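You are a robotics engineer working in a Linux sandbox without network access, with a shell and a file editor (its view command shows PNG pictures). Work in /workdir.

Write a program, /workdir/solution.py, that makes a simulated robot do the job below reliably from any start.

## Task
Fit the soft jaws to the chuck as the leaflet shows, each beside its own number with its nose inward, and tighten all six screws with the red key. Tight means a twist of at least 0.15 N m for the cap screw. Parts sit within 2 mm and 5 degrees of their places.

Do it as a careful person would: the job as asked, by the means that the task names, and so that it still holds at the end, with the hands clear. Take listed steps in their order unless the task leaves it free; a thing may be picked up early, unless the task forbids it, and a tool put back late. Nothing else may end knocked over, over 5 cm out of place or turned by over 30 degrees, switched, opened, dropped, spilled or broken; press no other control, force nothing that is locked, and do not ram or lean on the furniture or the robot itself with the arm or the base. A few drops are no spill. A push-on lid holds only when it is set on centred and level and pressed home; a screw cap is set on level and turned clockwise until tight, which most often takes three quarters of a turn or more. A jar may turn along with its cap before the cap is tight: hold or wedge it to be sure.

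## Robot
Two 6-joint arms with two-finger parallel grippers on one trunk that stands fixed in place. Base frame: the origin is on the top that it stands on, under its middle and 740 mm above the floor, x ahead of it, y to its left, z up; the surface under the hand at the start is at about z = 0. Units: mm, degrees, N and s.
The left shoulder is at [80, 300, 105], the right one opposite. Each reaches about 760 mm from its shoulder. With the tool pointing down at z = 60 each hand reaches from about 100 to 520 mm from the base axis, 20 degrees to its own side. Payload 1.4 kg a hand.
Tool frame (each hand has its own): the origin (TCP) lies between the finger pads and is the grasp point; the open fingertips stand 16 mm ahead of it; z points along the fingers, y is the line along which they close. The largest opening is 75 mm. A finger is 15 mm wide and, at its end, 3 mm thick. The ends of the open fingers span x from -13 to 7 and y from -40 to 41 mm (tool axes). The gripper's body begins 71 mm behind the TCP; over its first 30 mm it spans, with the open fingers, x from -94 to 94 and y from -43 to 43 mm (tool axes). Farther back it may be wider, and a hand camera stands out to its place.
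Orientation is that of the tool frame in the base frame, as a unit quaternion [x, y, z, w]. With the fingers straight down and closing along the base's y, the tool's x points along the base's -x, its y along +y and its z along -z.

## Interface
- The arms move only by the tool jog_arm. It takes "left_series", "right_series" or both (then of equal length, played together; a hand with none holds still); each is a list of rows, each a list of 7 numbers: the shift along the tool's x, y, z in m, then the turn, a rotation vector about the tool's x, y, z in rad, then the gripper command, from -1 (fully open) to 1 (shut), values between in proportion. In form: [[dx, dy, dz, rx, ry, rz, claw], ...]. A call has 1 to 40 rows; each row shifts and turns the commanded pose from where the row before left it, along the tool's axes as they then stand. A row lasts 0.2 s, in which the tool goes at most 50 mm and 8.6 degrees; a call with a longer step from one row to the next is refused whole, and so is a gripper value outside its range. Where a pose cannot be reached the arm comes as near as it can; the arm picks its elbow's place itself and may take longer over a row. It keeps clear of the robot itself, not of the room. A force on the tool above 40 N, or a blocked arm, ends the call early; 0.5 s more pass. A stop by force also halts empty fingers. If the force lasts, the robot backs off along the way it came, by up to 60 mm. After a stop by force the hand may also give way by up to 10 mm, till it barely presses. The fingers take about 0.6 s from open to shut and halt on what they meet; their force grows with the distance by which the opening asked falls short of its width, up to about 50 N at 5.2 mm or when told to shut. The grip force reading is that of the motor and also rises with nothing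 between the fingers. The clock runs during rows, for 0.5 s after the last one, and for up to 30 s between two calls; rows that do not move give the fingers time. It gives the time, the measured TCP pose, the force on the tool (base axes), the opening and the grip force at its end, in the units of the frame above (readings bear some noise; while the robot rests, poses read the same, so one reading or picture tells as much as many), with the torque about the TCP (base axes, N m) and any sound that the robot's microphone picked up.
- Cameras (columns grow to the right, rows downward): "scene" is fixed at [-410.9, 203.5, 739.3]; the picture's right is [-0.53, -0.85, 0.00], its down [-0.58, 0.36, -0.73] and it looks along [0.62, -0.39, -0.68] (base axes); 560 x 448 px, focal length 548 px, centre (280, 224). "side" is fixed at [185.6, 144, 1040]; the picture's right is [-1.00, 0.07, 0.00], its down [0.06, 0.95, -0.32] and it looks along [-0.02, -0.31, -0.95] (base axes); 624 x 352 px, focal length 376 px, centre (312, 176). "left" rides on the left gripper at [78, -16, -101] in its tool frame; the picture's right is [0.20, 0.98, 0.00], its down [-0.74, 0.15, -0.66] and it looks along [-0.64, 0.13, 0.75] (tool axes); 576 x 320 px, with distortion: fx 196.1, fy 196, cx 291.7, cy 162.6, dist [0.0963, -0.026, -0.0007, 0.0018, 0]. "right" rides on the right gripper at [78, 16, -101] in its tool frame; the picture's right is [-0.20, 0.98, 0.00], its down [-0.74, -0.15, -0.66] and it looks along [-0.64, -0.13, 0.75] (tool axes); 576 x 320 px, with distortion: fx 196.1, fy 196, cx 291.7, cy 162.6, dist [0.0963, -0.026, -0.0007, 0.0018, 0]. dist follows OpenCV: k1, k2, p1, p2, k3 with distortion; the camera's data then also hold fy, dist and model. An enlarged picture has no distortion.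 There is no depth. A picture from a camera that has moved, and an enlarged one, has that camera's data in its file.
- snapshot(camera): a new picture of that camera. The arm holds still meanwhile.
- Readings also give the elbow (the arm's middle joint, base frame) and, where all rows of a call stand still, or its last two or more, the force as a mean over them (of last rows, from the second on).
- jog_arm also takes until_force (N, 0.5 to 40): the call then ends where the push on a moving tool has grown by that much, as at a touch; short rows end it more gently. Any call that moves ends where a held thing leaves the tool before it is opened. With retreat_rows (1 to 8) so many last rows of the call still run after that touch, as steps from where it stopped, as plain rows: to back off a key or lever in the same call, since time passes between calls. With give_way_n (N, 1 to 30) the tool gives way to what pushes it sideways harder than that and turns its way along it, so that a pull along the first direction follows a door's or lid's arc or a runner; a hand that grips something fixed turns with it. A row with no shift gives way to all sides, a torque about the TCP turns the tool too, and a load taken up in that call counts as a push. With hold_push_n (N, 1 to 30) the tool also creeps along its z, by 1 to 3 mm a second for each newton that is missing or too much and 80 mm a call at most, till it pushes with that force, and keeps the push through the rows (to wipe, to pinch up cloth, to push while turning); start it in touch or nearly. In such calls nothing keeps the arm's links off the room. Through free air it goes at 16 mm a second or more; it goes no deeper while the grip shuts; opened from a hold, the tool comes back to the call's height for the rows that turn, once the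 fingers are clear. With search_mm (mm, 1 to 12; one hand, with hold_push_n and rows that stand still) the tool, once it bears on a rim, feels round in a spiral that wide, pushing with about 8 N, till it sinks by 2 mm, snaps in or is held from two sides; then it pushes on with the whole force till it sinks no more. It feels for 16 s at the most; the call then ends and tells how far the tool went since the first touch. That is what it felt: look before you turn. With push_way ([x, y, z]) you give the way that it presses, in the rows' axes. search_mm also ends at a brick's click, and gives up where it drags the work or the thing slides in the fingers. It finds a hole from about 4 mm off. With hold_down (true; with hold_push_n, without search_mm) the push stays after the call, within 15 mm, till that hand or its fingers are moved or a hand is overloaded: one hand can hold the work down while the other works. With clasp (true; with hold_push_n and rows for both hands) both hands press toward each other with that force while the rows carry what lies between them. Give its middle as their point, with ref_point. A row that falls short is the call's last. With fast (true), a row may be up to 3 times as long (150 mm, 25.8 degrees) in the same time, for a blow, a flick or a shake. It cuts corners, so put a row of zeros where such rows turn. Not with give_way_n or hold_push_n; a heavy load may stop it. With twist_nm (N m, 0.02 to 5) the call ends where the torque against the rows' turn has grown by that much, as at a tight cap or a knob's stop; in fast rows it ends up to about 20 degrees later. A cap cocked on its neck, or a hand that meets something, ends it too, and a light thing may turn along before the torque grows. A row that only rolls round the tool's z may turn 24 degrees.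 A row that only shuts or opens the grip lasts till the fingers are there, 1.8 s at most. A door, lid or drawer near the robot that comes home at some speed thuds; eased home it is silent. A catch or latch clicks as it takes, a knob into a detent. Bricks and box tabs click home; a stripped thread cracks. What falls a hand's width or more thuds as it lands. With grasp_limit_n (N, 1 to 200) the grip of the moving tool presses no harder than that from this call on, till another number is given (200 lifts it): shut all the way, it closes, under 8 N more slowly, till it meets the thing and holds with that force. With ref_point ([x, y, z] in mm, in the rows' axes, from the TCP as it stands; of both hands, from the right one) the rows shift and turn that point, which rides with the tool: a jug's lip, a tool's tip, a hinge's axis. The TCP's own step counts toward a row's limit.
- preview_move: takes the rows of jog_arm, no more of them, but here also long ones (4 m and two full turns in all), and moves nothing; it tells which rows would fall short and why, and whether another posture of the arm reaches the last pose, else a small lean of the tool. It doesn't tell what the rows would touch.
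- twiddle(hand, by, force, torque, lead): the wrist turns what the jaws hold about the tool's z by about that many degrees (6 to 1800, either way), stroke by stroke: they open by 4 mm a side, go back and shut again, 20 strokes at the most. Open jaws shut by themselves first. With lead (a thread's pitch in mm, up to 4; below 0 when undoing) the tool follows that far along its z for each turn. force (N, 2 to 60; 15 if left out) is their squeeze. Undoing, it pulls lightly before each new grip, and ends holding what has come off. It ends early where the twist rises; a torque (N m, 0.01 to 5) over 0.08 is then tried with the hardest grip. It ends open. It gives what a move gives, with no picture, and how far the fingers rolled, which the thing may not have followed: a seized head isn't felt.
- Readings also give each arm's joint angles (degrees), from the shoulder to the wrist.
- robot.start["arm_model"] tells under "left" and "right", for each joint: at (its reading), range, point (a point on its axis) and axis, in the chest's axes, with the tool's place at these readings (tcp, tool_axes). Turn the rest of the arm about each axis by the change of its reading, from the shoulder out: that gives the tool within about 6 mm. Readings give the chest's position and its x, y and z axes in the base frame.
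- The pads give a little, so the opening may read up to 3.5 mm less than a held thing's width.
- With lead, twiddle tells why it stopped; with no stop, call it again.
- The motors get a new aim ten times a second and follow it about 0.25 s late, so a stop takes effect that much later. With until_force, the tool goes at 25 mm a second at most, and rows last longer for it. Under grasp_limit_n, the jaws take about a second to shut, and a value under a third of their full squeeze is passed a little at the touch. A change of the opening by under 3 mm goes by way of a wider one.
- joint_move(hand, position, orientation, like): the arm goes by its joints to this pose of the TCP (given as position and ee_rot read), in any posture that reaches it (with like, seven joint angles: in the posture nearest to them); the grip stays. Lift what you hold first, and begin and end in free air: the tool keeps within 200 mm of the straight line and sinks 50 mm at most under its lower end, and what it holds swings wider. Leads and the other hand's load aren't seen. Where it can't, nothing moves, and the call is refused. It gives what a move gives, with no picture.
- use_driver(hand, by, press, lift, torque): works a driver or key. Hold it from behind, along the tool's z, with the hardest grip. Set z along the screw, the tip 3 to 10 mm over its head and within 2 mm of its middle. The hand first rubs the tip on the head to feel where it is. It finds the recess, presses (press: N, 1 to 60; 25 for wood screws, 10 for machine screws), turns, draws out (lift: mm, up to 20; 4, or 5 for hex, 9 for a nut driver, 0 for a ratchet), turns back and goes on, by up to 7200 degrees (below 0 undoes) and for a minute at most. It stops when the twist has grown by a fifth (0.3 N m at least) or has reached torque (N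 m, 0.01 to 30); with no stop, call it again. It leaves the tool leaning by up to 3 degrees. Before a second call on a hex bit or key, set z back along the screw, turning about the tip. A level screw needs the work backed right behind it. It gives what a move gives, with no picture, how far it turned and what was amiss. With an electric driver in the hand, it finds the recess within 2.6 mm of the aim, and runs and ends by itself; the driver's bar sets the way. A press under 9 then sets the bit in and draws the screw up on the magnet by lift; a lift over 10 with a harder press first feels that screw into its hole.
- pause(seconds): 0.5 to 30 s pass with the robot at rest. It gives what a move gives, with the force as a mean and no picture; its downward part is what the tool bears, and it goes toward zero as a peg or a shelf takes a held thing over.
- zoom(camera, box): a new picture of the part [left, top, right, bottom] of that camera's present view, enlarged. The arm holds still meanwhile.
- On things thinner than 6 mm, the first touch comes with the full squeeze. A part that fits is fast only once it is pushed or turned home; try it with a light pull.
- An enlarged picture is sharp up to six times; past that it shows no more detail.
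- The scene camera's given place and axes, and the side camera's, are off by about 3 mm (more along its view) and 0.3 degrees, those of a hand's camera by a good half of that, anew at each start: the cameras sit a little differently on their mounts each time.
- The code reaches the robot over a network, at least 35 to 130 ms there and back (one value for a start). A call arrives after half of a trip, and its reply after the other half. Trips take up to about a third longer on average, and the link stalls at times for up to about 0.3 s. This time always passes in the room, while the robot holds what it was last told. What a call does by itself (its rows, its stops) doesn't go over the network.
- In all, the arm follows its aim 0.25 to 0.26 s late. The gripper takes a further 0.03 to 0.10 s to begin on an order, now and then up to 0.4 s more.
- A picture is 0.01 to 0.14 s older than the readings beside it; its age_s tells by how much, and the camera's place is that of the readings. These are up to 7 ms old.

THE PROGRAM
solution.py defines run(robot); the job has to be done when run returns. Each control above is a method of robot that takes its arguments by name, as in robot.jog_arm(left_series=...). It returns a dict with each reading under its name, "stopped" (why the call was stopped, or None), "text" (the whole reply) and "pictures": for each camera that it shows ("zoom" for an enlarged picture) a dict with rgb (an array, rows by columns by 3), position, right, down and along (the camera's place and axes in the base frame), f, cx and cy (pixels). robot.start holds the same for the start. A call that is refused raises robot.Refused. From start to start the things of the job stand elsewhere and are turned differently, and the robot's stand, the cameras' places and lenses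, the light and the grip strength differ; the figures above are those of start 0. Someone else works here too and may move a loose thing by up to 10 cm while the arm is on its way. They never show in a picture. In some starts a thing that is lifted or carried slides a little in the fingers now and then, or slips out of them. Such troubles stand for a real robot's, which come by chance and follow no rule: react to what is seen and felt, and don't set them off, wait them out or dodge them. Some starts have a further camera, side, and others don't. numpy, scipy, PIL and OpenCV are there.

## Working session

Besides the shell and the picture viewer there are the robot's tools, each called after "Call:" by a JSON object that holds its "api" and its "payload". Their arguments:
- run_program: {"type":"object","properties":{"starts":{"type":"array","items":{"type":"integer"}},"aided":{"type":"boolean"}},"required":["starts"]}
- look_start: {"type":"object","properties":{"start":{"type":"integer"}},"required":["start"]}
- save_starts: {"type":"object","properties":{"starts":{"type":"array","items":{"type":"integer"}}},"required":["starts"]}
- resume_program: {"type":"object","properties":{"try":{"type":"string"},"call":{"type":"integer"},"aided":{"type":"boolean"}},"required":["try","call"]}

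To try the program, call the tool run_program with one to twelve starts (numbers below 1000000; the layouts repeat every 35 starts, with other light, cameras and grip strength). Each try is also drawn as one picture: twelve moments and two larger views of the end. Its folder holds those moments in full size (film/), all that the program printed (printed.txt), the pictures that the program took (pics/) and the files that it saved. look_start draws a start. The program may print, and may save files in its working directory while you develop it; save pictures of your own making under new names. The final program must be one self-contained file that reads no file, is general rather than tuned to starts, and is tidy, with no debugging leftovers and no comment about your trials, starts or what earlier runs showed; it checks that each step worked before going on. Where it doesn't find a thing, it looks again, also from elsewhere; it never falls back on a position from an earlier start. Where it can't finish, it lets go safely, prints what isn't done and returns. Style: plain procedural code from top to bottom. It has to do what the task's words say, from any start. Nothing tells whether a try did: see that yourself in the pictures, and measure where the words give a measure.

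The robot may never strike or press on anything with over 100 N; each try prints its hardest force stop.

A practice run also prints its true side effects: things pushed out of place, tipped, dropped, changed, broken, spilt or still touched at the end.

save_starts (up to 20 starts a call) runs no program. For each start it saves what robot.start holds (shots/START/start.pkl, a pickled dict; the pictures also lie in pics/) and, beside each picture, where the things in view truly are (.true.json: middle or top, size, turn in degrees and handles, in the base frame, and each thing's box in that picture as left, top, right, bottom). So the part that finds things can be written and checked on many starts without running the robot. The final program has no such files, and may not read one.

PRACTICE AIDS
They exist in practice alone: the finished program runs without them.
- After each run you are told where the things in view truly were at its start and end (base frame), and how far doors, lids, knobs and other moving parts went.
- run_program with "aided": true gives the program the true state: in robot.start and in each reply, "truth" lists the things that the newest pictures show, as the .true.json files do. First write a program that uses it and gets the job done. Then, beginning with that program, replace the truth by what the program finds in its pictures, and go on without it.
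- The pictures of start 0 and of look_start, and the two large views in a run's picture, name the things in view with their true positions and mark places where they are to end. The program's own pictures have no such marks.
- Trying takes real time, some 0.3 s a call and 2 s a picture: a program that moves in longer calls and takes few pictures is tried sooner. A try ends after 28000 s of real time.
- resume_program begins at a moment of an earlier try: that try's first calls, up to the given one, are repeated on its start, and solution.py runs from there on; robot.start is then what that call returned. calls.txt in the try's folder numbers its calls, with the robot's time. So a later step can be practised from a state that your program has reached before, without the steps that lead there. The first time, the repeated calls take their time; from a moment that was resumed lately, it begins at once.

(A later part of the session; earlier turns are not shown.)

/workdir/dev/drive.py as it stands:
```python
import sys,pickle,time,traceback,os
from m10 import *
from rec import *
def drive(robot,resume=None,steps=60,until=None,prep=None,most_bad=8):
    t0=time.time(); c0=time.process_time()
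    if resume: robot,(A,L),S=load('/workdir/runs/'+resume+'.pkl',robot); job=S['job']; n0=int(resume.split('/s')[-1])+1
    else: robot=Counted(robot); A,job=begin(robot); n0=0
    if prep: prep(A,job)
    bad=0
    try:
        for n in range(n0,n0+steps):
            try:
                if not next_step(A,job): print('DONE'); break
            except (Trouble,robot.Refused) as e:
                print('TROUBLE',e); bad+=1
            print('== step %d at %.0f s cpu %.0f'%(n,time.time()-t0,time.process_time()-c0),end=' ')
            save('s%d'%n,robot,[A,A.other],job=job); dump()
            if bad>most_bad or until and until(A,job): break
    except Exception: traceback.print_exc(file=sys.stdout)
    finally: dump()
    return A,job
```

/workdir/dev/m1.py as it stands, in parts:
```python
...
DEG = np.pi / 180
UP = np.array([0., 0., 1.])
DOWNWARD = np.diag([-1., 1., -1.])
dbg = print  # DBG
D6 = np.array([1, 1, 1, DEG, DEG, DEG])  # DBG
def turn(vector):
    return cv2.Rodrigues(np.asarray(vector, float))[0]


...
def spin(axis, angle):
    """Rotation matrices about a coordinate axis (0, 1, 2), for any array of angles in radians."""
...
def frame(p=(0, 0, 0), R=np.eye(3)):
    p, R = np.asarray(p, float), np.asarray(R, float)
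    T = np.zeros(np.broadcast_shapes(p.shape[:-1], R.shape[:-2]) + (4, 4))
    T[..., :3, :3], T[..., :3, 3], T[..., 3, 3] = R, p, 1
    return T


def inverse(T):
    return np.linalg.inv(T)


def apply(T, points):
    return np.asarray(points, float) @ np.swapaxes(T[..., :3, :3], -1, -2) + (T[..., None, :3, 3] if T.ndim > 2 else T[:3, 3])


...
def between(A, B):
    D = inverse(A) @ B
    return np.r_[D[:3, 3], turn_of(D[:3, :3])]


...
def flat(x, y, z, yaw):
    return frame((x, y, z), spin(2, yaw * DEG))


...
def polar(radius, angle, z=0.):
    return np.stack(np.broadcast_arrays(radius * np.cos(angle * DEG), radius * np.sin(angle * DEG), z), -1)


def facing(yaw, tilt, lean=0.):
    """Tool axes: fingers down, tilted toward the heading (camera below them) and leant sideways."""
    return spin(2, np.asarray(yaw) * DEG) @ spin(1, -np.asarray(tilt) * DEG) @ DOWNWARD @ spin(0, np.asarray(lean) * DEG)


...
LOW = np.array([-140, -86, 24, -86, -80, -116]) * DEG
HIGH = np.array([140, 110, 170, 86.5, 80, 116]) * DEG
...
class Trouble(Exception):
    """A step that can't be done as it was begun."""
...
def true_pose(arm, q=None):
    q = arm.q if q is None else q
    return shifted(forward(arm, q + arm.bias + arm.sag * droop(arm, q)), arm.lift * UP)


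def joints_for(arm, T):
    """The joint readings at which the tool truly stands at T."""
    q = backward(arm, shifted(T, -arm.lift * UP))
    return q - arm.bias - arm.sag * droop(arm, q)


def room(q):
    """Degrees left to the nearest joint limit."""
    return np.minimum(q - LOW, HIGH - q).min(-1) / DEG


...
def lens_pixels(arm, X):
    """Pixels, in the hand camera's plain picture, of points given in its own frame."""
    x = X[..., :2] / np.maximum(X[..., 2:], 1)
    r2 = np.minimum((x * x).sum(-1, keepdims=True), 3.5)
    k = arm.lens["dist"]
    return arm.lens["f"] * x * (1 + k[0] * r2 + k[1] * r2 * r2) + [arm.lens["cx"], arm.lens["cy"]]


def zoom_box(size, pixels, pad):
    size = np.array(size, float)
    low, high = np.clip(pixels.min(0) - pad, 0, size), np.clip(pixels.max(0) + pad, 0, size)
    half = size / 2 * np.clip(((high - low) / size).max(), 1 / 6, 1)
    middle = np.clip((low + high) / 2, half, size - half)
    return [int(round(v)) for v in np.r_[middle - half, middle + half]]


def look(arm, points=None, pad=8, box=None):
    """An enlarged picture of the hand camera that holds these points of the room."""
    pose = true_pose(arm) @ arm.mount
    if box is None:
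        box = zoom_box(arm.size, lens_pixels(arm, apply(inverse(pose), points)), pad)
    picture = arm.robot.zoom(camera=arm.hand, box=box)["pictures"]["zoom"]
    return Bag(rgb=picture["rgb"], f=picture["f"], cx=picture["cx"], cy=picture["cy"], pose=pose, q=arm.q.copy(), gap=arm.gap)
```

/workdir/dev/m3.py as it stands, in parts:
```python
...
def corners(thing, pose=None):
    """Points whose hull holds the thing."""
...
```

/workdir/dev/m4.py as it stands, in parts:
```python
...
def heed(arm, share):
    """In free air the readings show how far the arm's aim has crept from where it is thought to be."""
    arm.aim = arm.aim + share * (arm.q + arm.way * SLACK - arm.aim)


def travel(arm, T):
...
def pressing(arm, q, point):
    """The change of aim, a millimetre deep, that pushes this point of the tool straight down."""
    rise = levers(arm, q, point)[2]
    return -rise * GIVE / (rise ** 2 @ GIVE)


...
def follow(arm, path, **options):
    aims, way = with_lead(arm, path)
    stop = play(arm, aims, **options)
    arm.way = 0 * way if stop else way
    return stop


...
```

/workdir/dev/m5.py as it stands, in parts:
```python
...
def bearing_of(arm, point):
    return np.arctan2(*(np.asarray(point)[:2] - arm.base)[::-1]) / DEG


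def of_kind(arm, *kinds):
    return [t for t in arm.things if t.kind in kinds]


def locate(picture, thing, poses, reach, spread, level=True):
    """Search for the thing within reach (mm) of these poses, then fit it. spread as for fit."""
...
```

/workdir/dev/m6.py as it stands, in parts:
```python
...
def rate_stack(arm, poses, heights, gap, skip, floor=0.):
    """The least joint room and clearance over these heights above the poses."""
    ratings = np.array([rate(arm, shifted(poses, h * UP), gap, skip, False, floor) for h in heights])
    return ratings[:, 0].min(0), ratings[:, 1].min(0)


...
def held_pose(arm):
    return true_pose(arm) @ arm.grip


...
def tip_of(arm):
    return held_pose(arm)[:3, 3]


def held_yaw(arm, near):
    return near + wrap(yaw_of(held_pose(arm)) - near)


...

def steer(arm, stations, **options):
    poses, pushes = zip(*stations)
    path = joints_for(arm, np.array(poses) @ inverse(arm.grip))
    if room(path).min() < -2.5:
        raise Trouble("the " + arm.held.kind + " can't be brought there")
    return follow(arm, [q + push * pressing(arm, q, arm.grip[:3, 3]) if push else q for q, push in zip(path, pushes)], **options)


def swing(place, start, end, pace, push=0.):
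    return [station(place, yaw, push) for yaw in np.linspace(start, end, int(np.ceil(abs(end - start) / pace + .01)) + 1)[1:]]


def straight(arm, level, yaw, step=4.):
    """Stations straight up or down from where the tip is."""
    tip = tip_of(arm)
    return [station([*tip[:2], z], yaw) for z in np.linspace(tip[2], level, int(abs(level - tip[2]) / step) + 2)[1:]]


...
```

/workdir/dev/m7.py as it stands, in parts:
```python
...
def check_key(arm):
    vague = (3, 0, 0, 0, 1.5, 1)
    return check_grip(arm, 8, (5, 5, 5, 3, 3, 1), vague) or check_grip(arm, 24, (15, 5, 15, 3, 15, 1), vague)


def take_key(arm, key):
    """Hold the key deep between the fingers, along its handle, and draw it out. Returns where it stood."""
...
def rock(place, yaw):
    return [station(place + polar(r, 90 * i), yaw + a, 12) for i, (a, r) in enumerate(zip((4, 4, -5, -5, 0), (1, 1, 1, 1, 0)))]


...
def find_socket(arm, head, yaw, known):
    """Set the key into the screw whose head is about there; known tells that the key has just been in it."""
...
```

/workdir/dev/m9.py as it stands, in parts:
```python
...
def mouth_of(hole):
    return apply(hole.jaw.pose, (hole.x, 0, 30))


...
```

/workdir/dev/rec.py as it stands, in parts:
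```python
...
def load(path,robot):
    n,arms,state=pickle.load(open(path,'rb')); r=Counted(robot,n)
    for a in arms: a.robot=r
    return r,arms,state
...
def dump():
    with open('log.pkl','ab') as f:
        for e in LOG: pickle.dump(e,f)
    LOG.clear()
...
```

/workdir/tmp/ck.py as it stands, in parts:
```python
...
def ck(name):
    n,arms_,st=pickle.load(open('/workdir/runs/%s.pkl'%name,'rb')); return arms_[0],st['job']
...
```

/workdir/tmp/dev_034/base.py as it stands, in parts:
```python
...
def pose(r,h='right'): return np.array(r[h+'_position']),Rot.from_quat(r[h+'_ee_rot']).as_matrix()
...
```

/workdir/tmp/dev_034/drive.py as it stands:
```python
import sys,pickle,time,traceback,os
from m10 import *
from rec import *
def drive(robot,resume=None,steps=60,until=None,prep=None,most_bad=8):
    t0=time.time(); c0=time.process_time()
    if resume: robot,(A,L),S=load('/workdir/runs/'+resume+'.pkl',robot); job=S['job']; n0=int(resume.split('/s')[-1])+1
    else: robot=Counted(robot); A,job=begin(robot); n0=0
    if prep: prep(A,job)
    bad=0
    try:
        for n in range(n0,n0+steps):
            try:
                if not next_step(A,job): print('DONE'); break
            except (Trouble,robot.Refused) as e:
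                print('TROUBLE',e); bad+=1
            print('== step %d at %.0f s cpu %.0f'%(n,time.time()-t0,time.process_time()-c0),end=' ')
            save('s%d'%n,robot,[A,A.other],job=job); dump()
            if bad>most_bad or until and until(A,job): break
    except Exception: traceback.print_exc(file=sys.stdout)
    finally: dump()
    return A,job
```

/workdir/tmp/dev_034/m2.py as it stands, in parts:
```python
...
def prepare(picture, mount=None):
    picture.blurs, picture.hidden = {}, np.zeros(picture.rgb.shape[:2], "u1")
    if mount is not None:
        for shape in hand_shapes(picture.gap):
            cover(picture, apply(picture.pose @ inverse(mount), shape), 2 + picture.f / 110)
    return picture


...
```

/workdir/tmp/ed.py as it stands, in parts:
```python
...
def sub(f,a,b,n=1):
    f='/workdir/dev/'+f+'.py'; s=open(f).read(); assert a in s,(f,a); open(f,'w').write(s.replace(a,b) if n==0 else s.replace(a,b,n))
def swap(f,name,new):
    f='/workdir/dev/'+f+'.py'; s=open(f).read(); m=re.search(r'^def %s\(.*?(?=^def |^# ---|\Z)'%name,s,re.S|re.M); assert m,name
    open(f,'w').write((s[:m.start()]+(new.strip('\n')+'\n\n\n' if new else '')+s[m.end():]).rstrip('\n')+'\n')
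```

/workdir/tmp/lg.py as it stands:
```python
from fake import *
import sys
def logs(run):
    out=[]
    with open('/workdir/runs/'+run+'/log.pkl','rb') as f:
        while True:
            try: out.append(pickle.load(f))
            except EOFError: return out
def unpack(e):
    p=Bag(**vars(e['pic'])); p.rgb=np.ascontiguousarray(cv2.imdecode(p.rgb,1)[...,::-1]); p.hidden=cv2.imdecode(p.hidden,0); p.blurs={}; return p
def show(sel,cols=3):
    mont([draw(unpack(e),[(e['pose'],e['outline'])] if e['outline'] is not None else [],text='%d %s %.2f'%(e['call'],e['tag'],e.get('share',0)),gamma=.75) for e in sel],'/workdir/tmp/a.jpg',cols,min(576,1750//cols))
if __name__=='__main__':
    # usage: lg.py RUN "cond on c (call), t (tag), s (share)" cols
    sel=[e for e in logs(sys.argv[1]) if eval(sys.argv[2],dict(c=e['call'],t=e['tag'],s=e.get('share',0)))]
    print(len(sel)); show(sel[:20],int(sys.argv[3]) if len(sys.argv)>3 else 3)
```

```bash
cd /workdir; grep -l "twiddle\|use_driver" runs/*/calls.txt | head; cat tmp/ck.py dev/rec.py; cat > tmp/k3.py <<'E'
from ck import *
A,job=ck('035_start46/s16')
print(A.base, job.chuck.pose[:3,3])
for hole in job.holes:
    head=mouth_of(hole)+PROUD*UP
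    print('hole r',np.linalg.norm(head[:2]-A.base).round(), 'bearing',round(bearing_of(A,head)))
    for tilt in (40,45,50,55):
        R=facing(0,tilt); grip=inverse(frame([-12,0,99]-R@[0,0,-6],R))
        A.grip=grip
        turns=np.arange(-100,101,10)
        poses=frame(head,spin(2,(bearing_of(A,head)+turns)*DEG))@inverse(grip)
        sp,fr=rate_stack(A,poses,(-10,8),A.gap,of_kind(A,'jaw','screw'))
        q=joints_for(A,poses); j=np.minimum(q-LOW,HIGH-q).argmin(1)
        print('  ',tilt,' '.join('%3d'%min(s,f) +('f' if 0<s and f<s else str(k)) for s,f,k in zip(sp,fr,j)))
E
cd tmp; python k3.py
```

```text
from lg import *
from m10 import *
def ck(name):
    n,arms_,st=pickle.load(open('/workdir/runs/%s.pkl'%name,'rb')); return arms_[0],st['job']
def who(A,q,gap=46,skip=()):
    out={}; all_=list(A.things)
    for t in all_:
        if any(t is s for s in skip): continue
        out[t.kind+str(len(out))]=round(float(min(distance(apply(true_pose(A,q),hand_beads(A,gap)[:,:3]),[t])-hand_beads(A,gap)[:,3]).min() if 0 else (distance(apply(true_pose(A,q),hand_beads(A,gap)[:,:3]),[t])-hand_beads(A,gap)[:,3]).min()))
    o=arm_as_thing(A.other)
    for k,s in enumerate(o.solids): out['other%d'%k]=round(float((distance(apply(true_pose(A,q),hand_beads(A,gap)[:,:3]),[Bag(pose=o.pose,solids=[s])])-hand_beads(A,gap)[:,3]).min()))
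    return {k:v for k,v in out.items() if v<60}
"""Development helpers: call counting, checkpoints."""
import pickle, numpy as np, time, cv2
np.set_printoptions(precision=2,suppress=True,linewidth=200)
class Counted:
    def __init__(s,robot,n=0): s.r=robot; s.n=n; s.start=robot.start; s.Refused=robot.Refused
    def __getattr__(s,name):
        f=getattr(s.r,name)
        def g(**k):
            out=f(**k); s.n+=1; s.last=out; NOW[0]=s.n
            open('trace.txt','a').write('#%d %s %s\n%s\n'%(s.n,name,{a:(len(v) if a.endswith('series') else v) for a,v in k.items()},out['text'] if name!='zoom' else ''))
            if out.get('sound') or 'sound' in out['text'] or 'heard' in out['text']: print('  [call %d] SOUND'%s.n,[l for l in out['text'].split('\n') if 'sound' in l or 'heard' in l])
            return out
        return g
NOW=[0]
def save(name,robot,arms,**state):
    for a in arms: a.robot=None; a.reading={k:v for k,v in a.reading.items() if k!='pictures'}
    pickle.dump((robot.n,arms,state),open(name+'.pkl','wb')); print('CHECKPOINT',name,'call',robot.n)
    for a in arms: a.robot=robot
def load(path,robot):
    n,arms,state=pickle.load(open(path,'rb')); r=Counted(robot,n)
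    for a in arms: a.robot=r
    return r,arms,state
import m1,m3,m5,copy
LOG=[]
def pack(pic):
    p=copy.copy(pic); p.blurs={}; p.rgb=cv2.imencode(".jpg",(pic.rgb if pic.rgb.dtype=="u1" else np.clip(np.exp(pic.rgb/40)-24.5,0,255).astype("u1"))[...,::-1],[1,96,cv2.IMWRITE_JPEG_SAMPLING_FACTOR,cv2.IMWRITE_JPEG_SAMPLING_FACTOR_444])[1]; p.hidden=cv2.imencode('.png',pic.hidden)[1]; return p
def record(tag,pic,thing,pose,**more): LOG.append(dict(tag=tag,pic=pack(pic),outline=thing.outline if thing else None,pose=pose,call=NOW[0],**more))
def dump():
    with open('log.pkl','ab') as f:
        for e in LOG: pickle.dump(e,f)
    LOG.clear()
_locate=m5.locate; _wide=m5.wide_view
def locate(picture,thing,poses,*a,**k):
    f=_locate(picture,thing,poses,*a,**k); record(thing.kind,picture,thing,f.pose.copy(),prior=poses[0].copy(),share=f.share); return f
def wide_view(arm):
    p=_wide(arm); record('wide',p,None,None); return p
import sys
for n,m in list(sys.modules.items()):
    if n[0]=='m' and n[1:].isdigit() and hasattr(m,'locate'): m.locate=locate; m.wide_view=wide_view
[  60. -300.] [ 247.81 -104.39   55.5 ]
hole r 313.0 bearing 46
   40 -993 -993 -993 -993   73  153  223  283  323  343  353  343  323  283  223  153   73 -993 -993 -993 -993
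   45 -993 -993 -993 -993   83  183  273  333  373  403  413  403  373  333  273  183   83 -993 -993 -993 -993
   50 -993 -993 -993 -993  103  223  313  393  433  463  463  463  433  393  313  223  103 -993 -993 -993 -993
   55 -993 -993 -993 -993  113  254  334  414  442  422  412  422  442  444  364  253  113 -993 -993 -993 -993
hole r 339.0 bearing 46
   40 -993 -993 -993 -993   83  163  243  293  333  363  363  363  333  293  243  163   83 -993 -993 -993 -993
   45 -993 -993 -993 -993  103  203  293  353  393  423  433  423  393  353  293  203  103 -993 -993 -993 -993
   50 -993 -993 -993 -993  123  243  343  413  463  483  493  483  463  413  343  243  123 -993 -993 -993 -993
   55 -993 -993 -993 -993  133  274  344  424  472  452  442  452  472  474  394  283  133 -993 -993 -993 -993
hole r 253.0 bearing 54
   40 -993 -993 -993 -993   23  103  173  223  263  283  293  283  263  223  173  103   23 -993 -993 -993 -993
   45 -993 -993 -993 -993   23  123  203  263  313  333  343  333  313  263  203  123   23 -993 -993 -993 -993
   50 -993 -993 -993 -993   23  133  233  303  353  383  393  383  353  303  233  133   23 -993 -993 -993 -993
   55 -993 -993 -993 -993   13  143  263  343  392  372  362  372  392  343  263  143   13 -993 -993 -993 -993
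hole r 245.0 bearing 60
   40 -993 -993 -993 -993   13   93  163  213  253  273  283  273  253  213  163   93   13 -993 -993 -993 -993
   45 -993 -993 -993 -993   13  103  183  253  293  323  333  323  293  253  183  103   13 -993 -993 -993 -993
   50 -993 -993 -993 -993   13  113  213  293  343  373  383  373  343  293  213  113   13 -993 -993 -993 -993
   55 -993 -993 -993 -993 -993  123  243  333  383  372  33f  31f  38f  333  243  123 -993 -993 -993 -993 -993
hole r 253.0 bearing 38
   40 -993 -993 -993 -993   23  103  173  223  263  283  293  283  263  223  173  103   23 -993 -993 -993 -993
   45 -993 -993 -993 -993   23  123  203  263  313  333  343  333  313  263  203  123   23 -993 -993 -993 -993
   50 -993 -993 -993 -993   23  133  233  303  353  383  393  383  353  303  233  133   23 -993 -993 -993 -993
   55 -993 -993 -993 -993   13  143  253  343  392  372  362  372  392  343  253  143   13 -993 -993 -993 -993
hole r 244.0 bearing 32
   40 -993 -993 -993 -993   13   93  163  213  253  273  283  273  253  213  163   93   13 -993 -993 -993 -993
   45 -993 -993 -993 -993   13  103  183  253  293  323  333  323  293  253  183  103   13 -993 -993 -993 -993
   50 -993 -993 -993 -993   13  113  213  283  343  373  383  373  343  283  213  113   13 -993 -993 -993 -993
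   55 -993 -993 -993 -993 -993  123  233  323  383  372  32f  31f  37f  323  233  123 -993 -993 -993 -993 -993
```

```bash
cd /workdir; python - <<'E'
import pickle,glob,json,numpy as np
s=pickle.load(open(sorted(glob.glob('shots/*/start.pkl'))[0],'rb')); print(s['arm_model']['right']['range'])
out=[]
for k in range(35):
    for f in glob.glob('shots/%d/pics/*.true.json'%k):
        d=json.load(open(f)); d=d if isinstance(d,list) else d.get('things',d)
        c=[t for t in d if 'chuck' in t.get('name','')]
        if c:
            p=np.array(c[0].get('middle',c[0].get('top'))); out.append((k,int(np.hypot(p[0]-60,p[1]+300)))); break
print(sorted(out,key=lambda a:a[1]))
E
grep -h "SHORT" runs/03*/printed.txt | cut -c1-250 | head -5; sed -n 1,12p runs/035_start46/printed.txt | cut -c1-130; grep -n "peck\|in hole" runs/035_start46/printed.txt runs/035_start62/printed.txt | cut -d: -f3- | cut -c1-150
```

```text
[[-148.0, 173.0], [-88.0, 118.0], [0.0, 0.0], [2.0, 175.0], [-88.0, 88.0], [2.0, 178.0], [-118.0, 118.0]]
SHORT ['right hand out of reach, approached as far as the arm can: row 24 (row 24: the arm would meet the other arm; short by 5.0 mm and 1.0 degrees)']
SHORT ['right hand out of reach, approached as far as the arm can: row 2 (row 2: the arm would meet the other arm; short by 5.0 mm and 1.0 degrees)']
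SHORT ['right hand out of reach, approached as far as the arm can: row 2 (row 2: the arm would meet the other arm; short by 4.0 mm and 1.0 degrees)']
SHORT ['right hand out of reach, approached as far as the arm can: row 2 (row 2: the arm would meet the other arm; short by 4.0 mm and 1.0 degrees)']
SHORT ["right hand out of reach, approached as far as the arm can: row 2 (row 2: the arm would meet the robot's body; short by 5.0 mm and 0.0 degrees)"]
leaflet [436.49  58.79] -43.02564694252352
cal 0.96 185 [ 0.85 -0.26  2.17] [ 75.43 -11.83 112.47  67.3   22.7  -32.84]
cal 0.94 180 [ 0.72  0.58 -1.32] [67.08  8.85 89.36 82.41 28.49 23.38]
cal 0.86 207 [2.43 1.77 2.35] [ 82.17  -6.02 111.21  83.24  51.49 100.81]
cal 0.84 200 [-0.05  0.37  0.9 ] [ 76.9  -39.98 134.84  54.62  44.58  58.39]
cal 0.89 170 [-1.38 -1.22 -2.01] [ 31.78 -35.97 127.82  63.29   2.68  91.04]
cal 0.91 182 [-1.56  0.25 -0.68] [ 24.97 -34.81 127.82  52.34 -21.93 -16.38]
cal 0.85 203 [-3.18  2.71 -1.86] [   8.74   -6.08  110.9    83.95  -47.11 -100.37]
cal 0.89 154 [-1.55  1.46 -1.7 ] [ 21.02   7.34  92.56  82.05 -13.05  37.12]
cal 0.9 171 [0.81 1.04 0.85] [ 59.95 -35.37 127.35  63.91   1.8  -89.46]
calibrated 13 [-0.    0.43 -0.41 -1.41 -2.37 -0.93] [-0.    0.01  0.12  0.06 -0.11  0.  ] [ 0.66  0.45 -0.23 -0.39 -0.18 -0.21] [ 
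leaflet [431.18  64.91] -40.84393368668161
   peck 0 [-0.05 -0.07  0.01] [-0.23  0.41  3.51] [-1.56 -0.89 -7.48]
   in hole 0.99 [ 0.76 -0.36 -0.29 -0.62 -0.86  0.12] 0.8 16 [13.05  0.11  1.63] 0.022046827
   peck 0 [ 0.02 -0.03 -0.01] [-0.34 -0.22  3.4 ] [-3.76 -0.46 -6.46]
   in hole 0.96 [ 0.77  0.38 -0.57 -0.47 -0.7  -0.12] 0.95 19 [-13.58  -0.15   1.59] 0.06302845
   peck 0 [-0.05 -0.08  0.07] [-0.26  0.81  4.2 ] [-1.57 -1.62 -7.24]
   in hole 0.96 [-1.09  0.27  1.31  0.12  0.86  0.52] 0.85 17 [13.24  0.25  1.29] 0.015324109
   peck 0 [-0.04 -0.04  0.  ] [-0.31  0.56  3.51] [-1.6  -1.32 -5.65]
   in hole 0.85 [-0.79  1.18  1.32  0.16  0.43  0.05] 0.95 19 [-12.87   0.03   1.72] 0.03750187
   peck 0 [0.06 0.07 0.03] [ 0.96 -0.96  3.6 ] [ 0.82 -0.16  1.62]
   peck 1 [-0.78  0.03  1.13] [-1.21  0.15  3.89] [-4.09 -0.63 -6.69]
   in hole 0.91 [-0.7   0.84 -0.95  0.64 -0.37 -0.03] 0.7 14 [13.25 -0.31  1.64] 0.0047729025
   peck 0 [ 0.07 -0.05  0.01] [ 0.22 -0.24  4.36] [-0.12 -0.13  3.21]
   peck 1 [ 1.54 -0.    0.54] [ 1.39 -0.38  4.78] [ 1.96 -0.31  4.22]
   peck 2 [-1.67  0.18  1.2 ] [-1.69 -0.21  5.7 ] [-4.84  2.56 -6.88]
   in hole 0.92 [-2.61  2.57 -2.01  0.17 -0.26  0.1 ] 0.7 14 [-13.09  -0.19   0.89] 0.049123134
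   peck 0 [-0.11 -0.02 -0.05] [0.56 1.31 5.22] [-0.18  0.8   1.01]
   peck 1 [-0.91 -0.16  0.63] [-0.72  0.21  3.25] [-0.38 -0.01  1.38]
   peck 2 [-1.73 -0.19  0.85] [-1.47 -0.52  3.26] [-1.8  -0.76  1.49]
   peck 3 [-1.84  0.44  0.9 ] [-2.64  0.21  4.57] [-2.65  0.04  1.38]
   peck 4 [-1.45  0.72  0.89] [-0.98  0.39  4.2 ] [-0.97  0.36  1.37]
   peck 5 [ 0.65 -0.41  0.88] [0.38 0.08 5.01] [ 1.12 -3.11 -4.9 ]
   in hole 0.24 [-1.3   0.56  1.89 -0.23  0.55 -0.35] 0.75 15 [13.8  -0.74  1.04] 0.004397509
   peck 0 [-0.13 -0.06  0.05] [-1.38  0.36  3.58] [-5.18 -3.47 -7.41]
   in hole 0.33 [ 2.26 -2.64 -2.25 -0.57 -1.31 -2.21] 0.3 6 [-12.77   0.05   0.85] 0.8725004
   peck 0 [ 0.03 -0.04  0.02] [-0.37  0.61  3.82] [-0.22 -0.48 -0.2 ]
   peck 1 [ 1.27 -0.17 -0.1 ] [0.9  0.07 3.87] [ 0.34 -0.64 -0.6 ]
   peck 2 [ 1.45  0.27 -0.2 ] [1.5  0.71 4.15] [ 1.37 -0.21 -1.09]
   peck 3 [-0.77  0.34 -0.28] [-0.    1.58  2.96] [-0.29  0.01 -0.4 ]
   peck 4 [-1.56  0.15 -0.29] [-1.2   0.36  3.3 ] [-0.81  0.25 -0.16]
   peck 5 [ 1.44  0.32 -0.31] [1.42 1.22 3.92] [ 0.67 -0.7  -2.17]
   peck 6 [ 1.57  0.52 -0.4 ] [1.09 0.95 2.6 ] [ 1.23  2.   -0.16]
   peck 7 [ 2.25  0.13 -0.4 ] [2.89 0.28 3.03] [ 1.25 -1.1  -3.33]
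   peck 8 [ 2.41  0.19 -0.48] [3.86 1.51 1.85] [ 1.48 -0.96 -4.86]
   in hole 0.88 [ 0.59 -0.02  0.42 -0.12 -1.07  0.12] 1.0 20 [13.03 -0.39  1.11] 0.08804137
   peck 0 [-0.2   0.08  0.02] [-1.36 -0.38  3.13] [-1.07 -0.32 -1.21]
   peck 1 [ 0.81 -0.11 -0.69] [1.39 0.22 2.16] [-0.2  -0.41 -5.5 ]
   in hole 0.91 [ 0.59  0.63  0.55 -0.35 -2.96  0.14] 0.75 15 [-12.93  -0.33   1.75] 0.27066836Traceback (most recent call last):
  File "<stdin>", line 9, in <module>
IndexError: too many indices for array: array is 0-dimensional, but 1 were indexed
```

```bash
cd /workdir; python - <<'E'
import pickle,glob,json,numpy as np
out=[]
for k in range(35):
    for f in glob.glob('shots/%d/pics/*.true.json'%k):
        d=json.load(open(f)); d=d if isinstance(d,list) else d.get('things',d)
        c=[t for t in d if t.get('name','')=='chuck' or 'chuck' in t.get('name','')]
        if c:
            if k==0: print(c[0])
            v=[x for x in c[0].values() if isinstance(x,list) and len(x)==3][0]
            out.append((k,int(np.hypot(v[0]-60,v[1]+300)))); break
print(sorted(out,key=lambda a:a[1]))
E
cat tmp/ed.py; sed -n 1,239p dev/m2.py | grep -n "^def \|\"\"\"" | cut -c1-190
```

```text
{'name': 'chuck leaflet', 'centre': [458.0, 91.0, 133.0], 'size': [420.0, 193.0, 265.0], 'yaw': -54.0, 'tilt': 0, 'foot_top_z': [0.0, 265.0], 'box': [96, 205, 286, 352]}
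[(21, 477), (11, 513), (25, 523), (12, 541), (19, 547), (0, 557), (6, 561), (5, 577), (20, 578), (4, 581), (9, 583), (28, 584), (33, 588), (30, 591), (17, 596), (2, 597), (32, 597), (23, 599), (27, 603), (7, 612), (26, 624), (13, 625), (31, 625), (3, 629), (15, 630), (14, 637), (18, 639), (16, 642), (29, 644), (22, 645), (24, 647), (10, 656), (34, 666), (1, 674), (8, 682)]
import re
def sub(f,a,b,n=1):
    f='/workdir/dev/'+f+'.py'; s=open(f).read(); assert a in s,(f,a); open(f,'w').write(s.replace(a,b) if n==0 else s.replace(a,b,n))
def swap(f,name,new):
    f='/workdir/dev/'+f+'.py'; s=open(f).read(); m=re.search(r'^def %s\(.*?(?=^def |^# ---|\Z)'%name,s,re.S|re.M); assert m,name
    open(f,'w').write((s[:m.start()]+(new.strip('\n')+'\n\n\n' if new else '')+s[m.end():]).rstrip('\n')+'\n')
11:def edge_rows(places, tangents, outward, colour, face):
16:def ring(middle, radius, colour, n=24, start=0, end=360, face=UP):
22:def segment(a, b, outward, colour, n=6, face=(0, 0, 0)):
27:def patch(middle, u, v, colour, n=6, sides=(0, 1, 2, 3)):
28:    """The border of a rectangle with half sides u and v; it faces along u x v."""
34:def barrel(eye, radius, low, high, colour, n=8):
35:    """The two silhouette lines of a cylinder about the z axis, seen from eye."""
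41:def pixels(picture, X):
45:def project(picture, points):
49:def rays(picture, u):
55:def at_height(picture, u, z):
60:def sample(image, u):
65:def in_sight(picture, X):
66:    """Which points of the camera's frame lie in the picture and are not behind the hand."""
74:def lay_outline(picture, T, outline):
75:    """The outline's points that the picture can show: rows, their numbers, pixels and outward normals."""
89:def contrast(change, colour, share):
93:def blurred(picture, sigma):
99:def find_edges(picture, u, normal, colour, reach):
100:    """Distance along each normal to the best edge within reach, and its strength."""
112:def edge_slopes(picture, T, places, targets, normal):
113:    """Pixel misses of outline points, and how they change with a small move of the thing."""
120:def fit(pictures, prior, outline, spread, start=None, reaches=(9, 6, 4, 2.5, 2.5), weak=1.2):
121:    """The pose that lays the outline on the pictures' edges. spread: trust in the prior (mm, degrees)."""
149:def slide(picture, poses, outline, span, level=None):
150:    """Of these poses, each slid over the picture by up to span pixels, the best on its edges: (score, pose)."""
176:def hand_shapes(gap):
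177:    """Convex pieces of the hand, in the tool's frame."""
183:def cover(picture, points, margin=0, mask=None):
184:    """Mark the convex hull of these points as hidden."""
192:def prepare(picture, mount=None):
200:def drum(eye, radius, low, high, colour, n=8, ends=(1, 1), chamfer=0.):
201:    """The silhouette of a cylinder about the z axis, with its lower and upper end where asked."""
211:def unless_overlapped(rows, eye, inside):
212:    """Turn away the rows whose line of sight passes through another piece."""
219:def in_drum(radius, low, high):
223:def rounded_box(eye, middle, half, radius, colour, counts):
224:    """The silhouette lines of a box with rounded edges."""
```

```bash
cd /workdir; cp -r dev tmp/dev_035; python - <<'E'
import pickle,glob,json,numpy as np
out=[]
for k in range(35):
    for f in glob.glob('shots/%d/pics/*.true.json'%k):
        d=json.load(open(f)); d=d if isinstance(d,list) else d.get('things',d)
        c=[t for t in d if 'chuck' in t.get('name','') and 'leaflet' not in t['name'] and 'key' not in t['name']]
        if c:
            v=c[0]['centre']
            out.append((k,int(np.hypot(v[0]-60,v[1]+300)))); break
print(c[0]['name'],sorted(out,key=lambda a:a[1]))
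import sys; sys.path.insert(0,'tmp')
from ed import *
swap('m6','station','''
def station(place, yaw, push=0., lean=(0, 0, 0)):
    """A pose for the held thing, with the millimetres by which to push on it there. lean: where its top leans to, in degrees."""
    return frame(place, turn(np.cross(UP, lean) * DEG) @ spin(2, yaw * DEG)), push
''')
swap('m6','steer','''
def steer(arm, stations, **options):
    """Bring the held thing through these stations; where the wrist can't bend far enough, it leans a little."""
    poses, pushes = (np.array(a) for a in zip(*stations))
    for _ in range(4):
        path = joints_for(arm, poses @ inverse(arm.grip))
        excess = np.clip(path[:, 3] - HIGH[3] + .1 * DEG * pushes, 0, 3 * DEG)
        poses[:, :3, :3] = spin(2, path[:, 0]) @ spin(1, -.8 * excess) @ spin(2, -path[:, 0]) @ poses[:, :3, :3]
    if room(path).min() < -2.5:
        raise Trouble("the " + arm.held.kind + " can't be brought there")
    return follow(arm, [q + push * pressing(arm, q, arm.grip[:3, 3]) if push else q for q, push in zip(path, pushes)], **options)
''')
swap('m7','drag_in','''
def drag_in(arm, head, yaw, turns, way=None, push=9, back=2, over=4, lean=8):
    """Drag the leaning tip over the head till its edge catches, then rock it upright and round till it drops."""
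    way = yaw if way is None else way
    along = polar(1, way)
    steer(arm, straight(arm, head[2] + 5, held_yaw(arm, yaw)) + swing(head + 5 * UP, held_yaw(arm, yaw), yaw, 8)
          + [station(head - back * along + z * UP, yaw, 0, s * lean * along) for z, s in ((5, .5), (4, 1), (3, 1))])
    heed(arm, .5)
    cone = [station(head + polar(2, way + a), yaw, push, polar(s, way + a)) for a, s in zip(range(0, 480, 60), np.linspace(lean - 1, 0, 8))]
    steer(arm, [station(head + x * along, yaw, p, lean * along) for x, p in ((-back, 3), (-back, push), (0, push), (over / 2, push), (over, push), (over, push))] + cone + rock(head, yaw))
    for turned in turns:
        if tip_of(arm)[2] > head[2] - 2.7:
            if not steer(arm, [station(head + polar(1, 90 * i), yaw - turned - 5.5 * i, 12) for i in range(7)], twist_nm=.25):
                steer(arm, rock(head, yaw - turned - 33))
''')
sub('m1','dbg = print  # DBG','''def dbg(*a):  # DBG
    print(*a, file=open("dbg.txt", "a"))  # DBG''')
E
cat > dev/x1.py <<'E'
from drive import *
def measure(arm,ref,tag):
    key=arm.held; key.pose=true_pose(arm)@ref[-1]
    pic=prepare(look(arm,box=ref[1]),None)
    f=locate(pic,key,[key.pose],3,(5,5,5,3,5,1),False)
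    g=inverse(true_pose(arm))@f.pose; ref[-1]=g
    H=frame((-20,0,99))
    F=np.array(arm.reading['right_ft_force'])
    dbg('%-8s'%tag,'%.2f'%f.share,'handle',between(ref[0]@H,g@H)/D6,'tip',between(ref[0],g)[:3])
    return g
def begin_hole(arm,hole):
    top = hole.jaw.pose @ frame((0, 0, 30))
    nose, place = apply(top, (27, 0, 0)), apply(top, (hole.x, 0, 0))
    start=bearing_of(arm,place)+59; end=start-120
    travel(arm, flat(*nose + 22 * UP, start-10) @ inverse(arm.grip))
    check_key(arm)
    steer(arm, [station(nose + z * UP, start, push) for z, push in ((15, 0), (10, 0), (6, 0), (3, 1), (1, 4), (0, 9), (0, 9))])
    level = tip_of(arm)[2]
    steer(arm, straight(arm, level + 13, start) + [station([*(nose + (place - nose) * s)[:2], level + 13], start) for s in (.25, .5, .75, 1)])
    return np.r_[place[:2], level + PROUD],start,end,level
def exp(robot):
    robot,(A,L),S=load('/workdir/runs/035_start46/s13.pkl',robot); job=S['job']
    try:
        job.home=take_key(A,of_kind(A,'key')[0])
        head,start,end,level=begin_hole(A,job.holes[2])
        box=zoom_box(A.size,lens_pixels(A,apply(inverse(true_pose(A)@A.mount),corners(A.held,held_pose(A)))),8)
        ref=[A.grip,box,A.grip]; ref[0]=measure(A,ref,'first'); measure(A,ref,'again')
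        find_socket(A,head,start,False)
        head=tip_of(A)+SOCKET*UP
        yaw=start
        for name,kw in [('ahead',{})]*3+[('side',dict(way=start+90))]*3+[('base',dict(way=start+120,push=7,back=1.5,over=2.5))]*3+[('back',dict(way=start+180,push=7,back=1.5,over=2.5))]*2:
            measure(A,ref,'entered')
            first,before=held_yaw(A,yaw),tip_of(A)
            stop=steer(A,swing(before,first,end,7.5,12),twist_nm=.25)
            dbg('stroke',tip_of(A)-before,held_yaw(A,end)-end,A.q/DEG,A.reading['right_ft_force'],stop)
            measure(A,ref,'turned')
            steer(A,straight(A,head[2]+5,held_yaw(A,end)))
            measure(A,ref,'lifted')
            head[2]-=.42
            drag_in(A,head,yaw,(),**kw)
            miss=tip_of(A)-head
            dbg('entry',name,spin(2,-yaw*DEG)@miss,A.reading['right_ft_force'])
            if miss[2]>-2.5:
                measure(A,ref,'missed'); find_socket(A,head,yaw,True)
            head+=(tip_of(A)+SOCKET*UP-head)*[.6,.6,.3]
    except Exception: traceback.print_exc(file=sys.stdout)
    finally: dump()
E
cat > solution.py <<'E'
import sys; sys.path.insert(0,'/workdir/dev')
from x1 import *
def run(robot): exp(robot)
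E
```

```text
Traceback (most recent call last):
  File "<stdin>", line 10, in <module>
IndexError: list index out of range
```

Call:
{"api": "resume_program", "payload": {"try": "035_start46", "call": 505}}

```text
start 46: the program ran to its end; ended at 651 s after 30 calls; force stops 0; side effects: ch key is still touched; picture: runs/036_start46/film.png
truly, at the start (base frame, mm): soft jaw middle [92.0, 101.0, 15.0], turned 137.0 degrees; soft jaw middle [-73.0, 142.0, 15.0], turned -127.0 degrees; soft jaw middle [106.0, -39.0, 15.0], turned 31.0 degrees; cap screw middle [238.0, -201.0, 24.0], turned 102.0 degrees; cap screw middle [267.0, -266.0, 18.0], turned 113.0 degrees; cap screw middle [333.0, -386.0, 18.0], turned 1.0 degrees; cap screw middle [382.0, -219.0, 24.0], turned 45.0 degrees; cap screw middle [414.0, -251.0, 24.0], turned 45.0 degrees; cap screw middle [445.0, -283.0, 24.0], turned 45.0 degrees; t-handle hex key middle [544.0, -332.0, 65.0], turned -45.0 degrees; chuck leaflet middle [431.0, 55.0, 133.0], turned -41.0 degrees; g clamp middle [127.0, 523.0, 13.0], turned -60.0 degrees
truly, at the end (base frame, mm): soft jaw middle [277.0, -77.0, 77.0], turned 45.0 degrees; soft jaw middle [199.0, -98.0, 77.0], turned 165.0 degrees; soft jaw middle [256.0, -155.0, 77.0], turned -75.0 degrees; cap screw middle [262.0, -175.0, 81.0], turned 98.0 degrees; cap screw middle [274.0, -80.0, 81.0], turned 159.0 degrees; cap screw middle [255.0, -150.0, 81.0], turned 39.0 degrees; cap screw middle [203.0, -99.0, 81.0], turned -121.0 degrees; cap screw middle [292.0, -62.0, 81.0], turned 69.0 degrees; cap screw middle [178.0, -92.0, 81.0], turned 14.0 degrees; t-handle hex key middle [203.0, -93.0, 154.0], turned 112.0 degrees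; g clamp middle [127.0, 523.0, 13.0], turned -60.0 degrees; chuck leaflet middle [431.0, 55.0, 133.0], turned -41.0 degrees
key hover 0.0 55.0 0.9607843137254902 98 [ 4.96  3.7  -5.18 -0.87  0.41 -0.31] [1.21 0.18 0.25 0.12 0.24 0.13]
grasp key 17.2 54.5
in hand 0.92 77 [-0.72 -1.01 -1.96 -0.92  2.93 -0.08] [0.7  0.14 0.21 0.15 0.69 0.34] gap 17.2
in hand 0.87 73 [ 0.2   0.   -0.02  0.    0.8  -0.27] [0.8  0.16 0.24 0.17 0.84 0.38] gap 17.2
first    0.90 handle [ 2.96 -0.17  0.35  0.15  1.36  0.09] tip [ 0.6   0.12 -0.09]
again    0.89 handle [-0.04  0.02 -0.01  0.    0.02  0.01] tip [-0.08  0.02 -0.01]
   entry 0 0 [-1.54  1.54 -1.19] -66
   entry 0 2.5 [-3.12 -0.4  -4.34] 0
      hold [-1.  -0.8  0.6] 1.4
entered  0.90 handle [ 0.1  -0.1  -0.04  0.5   0.63  0.06] tip [-0.99  0.79 -0.26]
stroke [-3.44  1.82  0.97] 0.4516458483153656 [ 83.35 -12.84 108.94  82.97  58.47  90.06] [-0.6, 0.0, 3.3] None
turned   0.89 handle [ 0.29 -0.3  -0.01  0.78  1.61  0.09] tip [-2.5   1.07 -0.53]
lifted   0.91 handle [ 0.18 -0.27 -0.02  0.8   1.62  0.03] tip [-2.63  1.12 -0.54]
Traceback (most recent call last):
  File "/workdir/dev/x1.py", line 40, in exp
    drag_in(A,head,yaw,(),**kw)
    ~~~~~~~^^^^^^^^^^^^^^^^^^^^
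  File "/workdir/dev/m7.py", line 101, in drag_in
    steer(arm, [station(head + x * way, yaw, push, 8) for x, push in ((-2, 3), (-2, 9), (0, 9), (2, 9), (4, 9), (4, 9))] + cone + rock(head, yaw))
    ~~~~~^^^^^^^^^^^^^^^^^^^^^^^^^^^^^^^^^^^^^^^^^^^^^^^^^^^^^^^^^^^^^^^^^^^^^^^^^^^^^^^^^^^^^^^^^^^^^^^^^^^^^^^^^^^^^^^^^^^^^^^^^^^^^^^^^^^^^^^^^
  File "/workdir/dev/m6.py", line 68, in steer
    raise Trouble("the " + arm.held.kind + " can't be brought there")
m1.Trouble: the key can't be brought there
```

```bash
cd /workdir; python - <<'E'
import pickle,glob,json,numpy as np
d=json.load(open(glob.glob('shots/0/pics/*.true.json')[0])); d=d if isinstance(d,list) else d.get('things',d)
print([t['name'] for t in d])
import sys; sys.path.insert(0,'tmp')
from ed import *
swap('m6','station','''
def station(place, yaw, push=0., lean=(0, 0, 0)):
    """A pose for the held thing, with the millimetres by which to push on it there. lean: where its top leans to, in degrees."""
    return frame(place, turn(np.cross(UP, lean) * DEG) @ spin(2, yaw * DEG)), push
''')
swap('m6','steer','''
def steer(arm, stations, **options):
    """Bring the held thing through these stations; where the wrist can't bend far enough, it leans a little."""
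    poses, pushes = (np.array(a) for a in zip(*stations))
    for _ in range(4):
        path = joints_for(arm, poses @ inverse(arm.grip))
        excess = np.clip(path[:, 3] - HIGH[3] + .1 * DEG * pushes, 0, 3 * DEG)
        poses[:, :3, :3] = spin(2, path[:, 0]) @ spin(1, -.8 * excess) @ spin(2, -path[:, 0]) @ poses[:, :3, :3]
    if room(path).min() < -2.5:
        raise Trouble("the " + arm.held.kind + " can't be brought there")
    return follow(arm, [q + push * pressing(arm, q, arm.grip[:3, 3]) if push else q for q, push in zip(path, pushes)], **options)
''')
swap('m7','drag_in','''
def drag_in(arm, head, yaw, turns, way=None, push=9, back=2, over=4, lean=8):
    """Drag the leaning tip over the head till its edge catches, then rock it upright and round till it drops."""
    way = yaw if way is None else way
    along = polar(1, way)
    steer(arm, straight(arm, head[2] + 5, held_yaw(arm, yaw)) + swing(head + 5 * UP, held_yaw(arm, yaw), yaw, 8)
          + [station(head - back * along + z * UP, yaw, 0, s * lean * along) for z, s in ((5, .5), (4, 1), (3, 1))])
    heed(arm, .5)
    cone = [station(head + polar(2, way + a), yaw, push, polar(s, way + a)) for a, s in zip(range(0, 480, 60), np.linspace(lean - 1, 0, 8))]
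    steer(arm, [station(head + x * along, yaw, p, lean * along) for x, p in ((-back, 3), (-back, push), (0, push), (over / 2, push), (over, push), (over, push))] + cone + rock(head, yaw))
    for turned in turns:
        if tip_of(arm)[2] > head[2] - 2.7:
            if not steer(arm, [station(head + polar(1, 90 * i), yaw - turned - 5.5 * i, 12) for i in range(7)], twist_nm=.25):
                steer(arm, rock(head, yaw - turned - 33))
''')
sub('m1','dbg = print  # DBG','''def dbg(*a):  # DBG
    print(*a, file=open("dbg.txt", "a"))  # DBG''')
E
```

```text
['soft jaw', 'soft jaw', 'soft jaw', 'cap screw', 'cap screw', 'cap screw', 'cap screw', 'cap screw', 'cap screw', 't-handle hex key', 'chuck leaflet']
```

Call:
{"api": "resume_program", "payload": {"try": "035_start46", "call": 505}}

```text
start 46: the program ran to its end; ended at 826 s after 112 calls; force stops 0; side effects: ch key is still touched; picture: runs/037_start46/film.png
truly, at the start (base frame, mm): soft jaw middle [92.0, 101.0, 15.0], turned 137.0 degrees; soft jaw middle [-73.0, 142.0, 15.0], turned -127.0 degrees; soft jaw middle [106.0, -39.0, 15.0], turned 31.0 degrees; cap screw middle [238.0, -201.0, 24.0], turned 102.0 degrees; cap screw middle [267.0, -266.0, 18.0], turned 113.0 degrees; cap screw middle [333.0, -386.0, 18.0], turned 1.0 degrees; cap screw middle [382.0, -219.0, 24.0], turned 45.0 degrees; cap screw middle [414.0, -251.0, 24.0], turned 45.0 degrees; cap screw middle [445.0, -283.0, 24.0], turned 45.0 degrees; t-handle hex key middle [544.0, -332.0, 65.0], turned -45.0 degrees; chuck leaflet middle [431.0, 55.0, 133.0], turned -41.0 degrees; g clamp middle [127.0, 523.0, 13.0], turned -60.0 degrees
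truly, at the end (base frame, mm): soft jaw middle [277.0, -77.0, 77.0], turned 45.0 degrees; soft jaw middle [199.0, -98.0, 77.0], turned 165.0 degrees; soft jaw middle [256.0, -155.0, 77.0], turned -75.0 degrees; cap screw middle [262.0, -175.0, 81.0], turned 98.0 degrees; cap screw middle [274.0, -80.0, 81.0], turned 159.0 degrees; cap screw middle [255.0, -150.0, 81.0], turned 39.0 degrees; cap screw middle [292.0, -62.0, 81.0], turned 69.0 degrees; cap screw middle [178.0, -92.0, 81.0], turned 14.0 degrees; t-handle hex key middle [204.0, -97.0, 144.0], turned 113.0 degrees; g clamp middle [127.0, 523.0, 13.0], turned -60.0 degrees; chuck leaflet middle [431.0, 55.0, 133.0], turned -41.0 degrees
```

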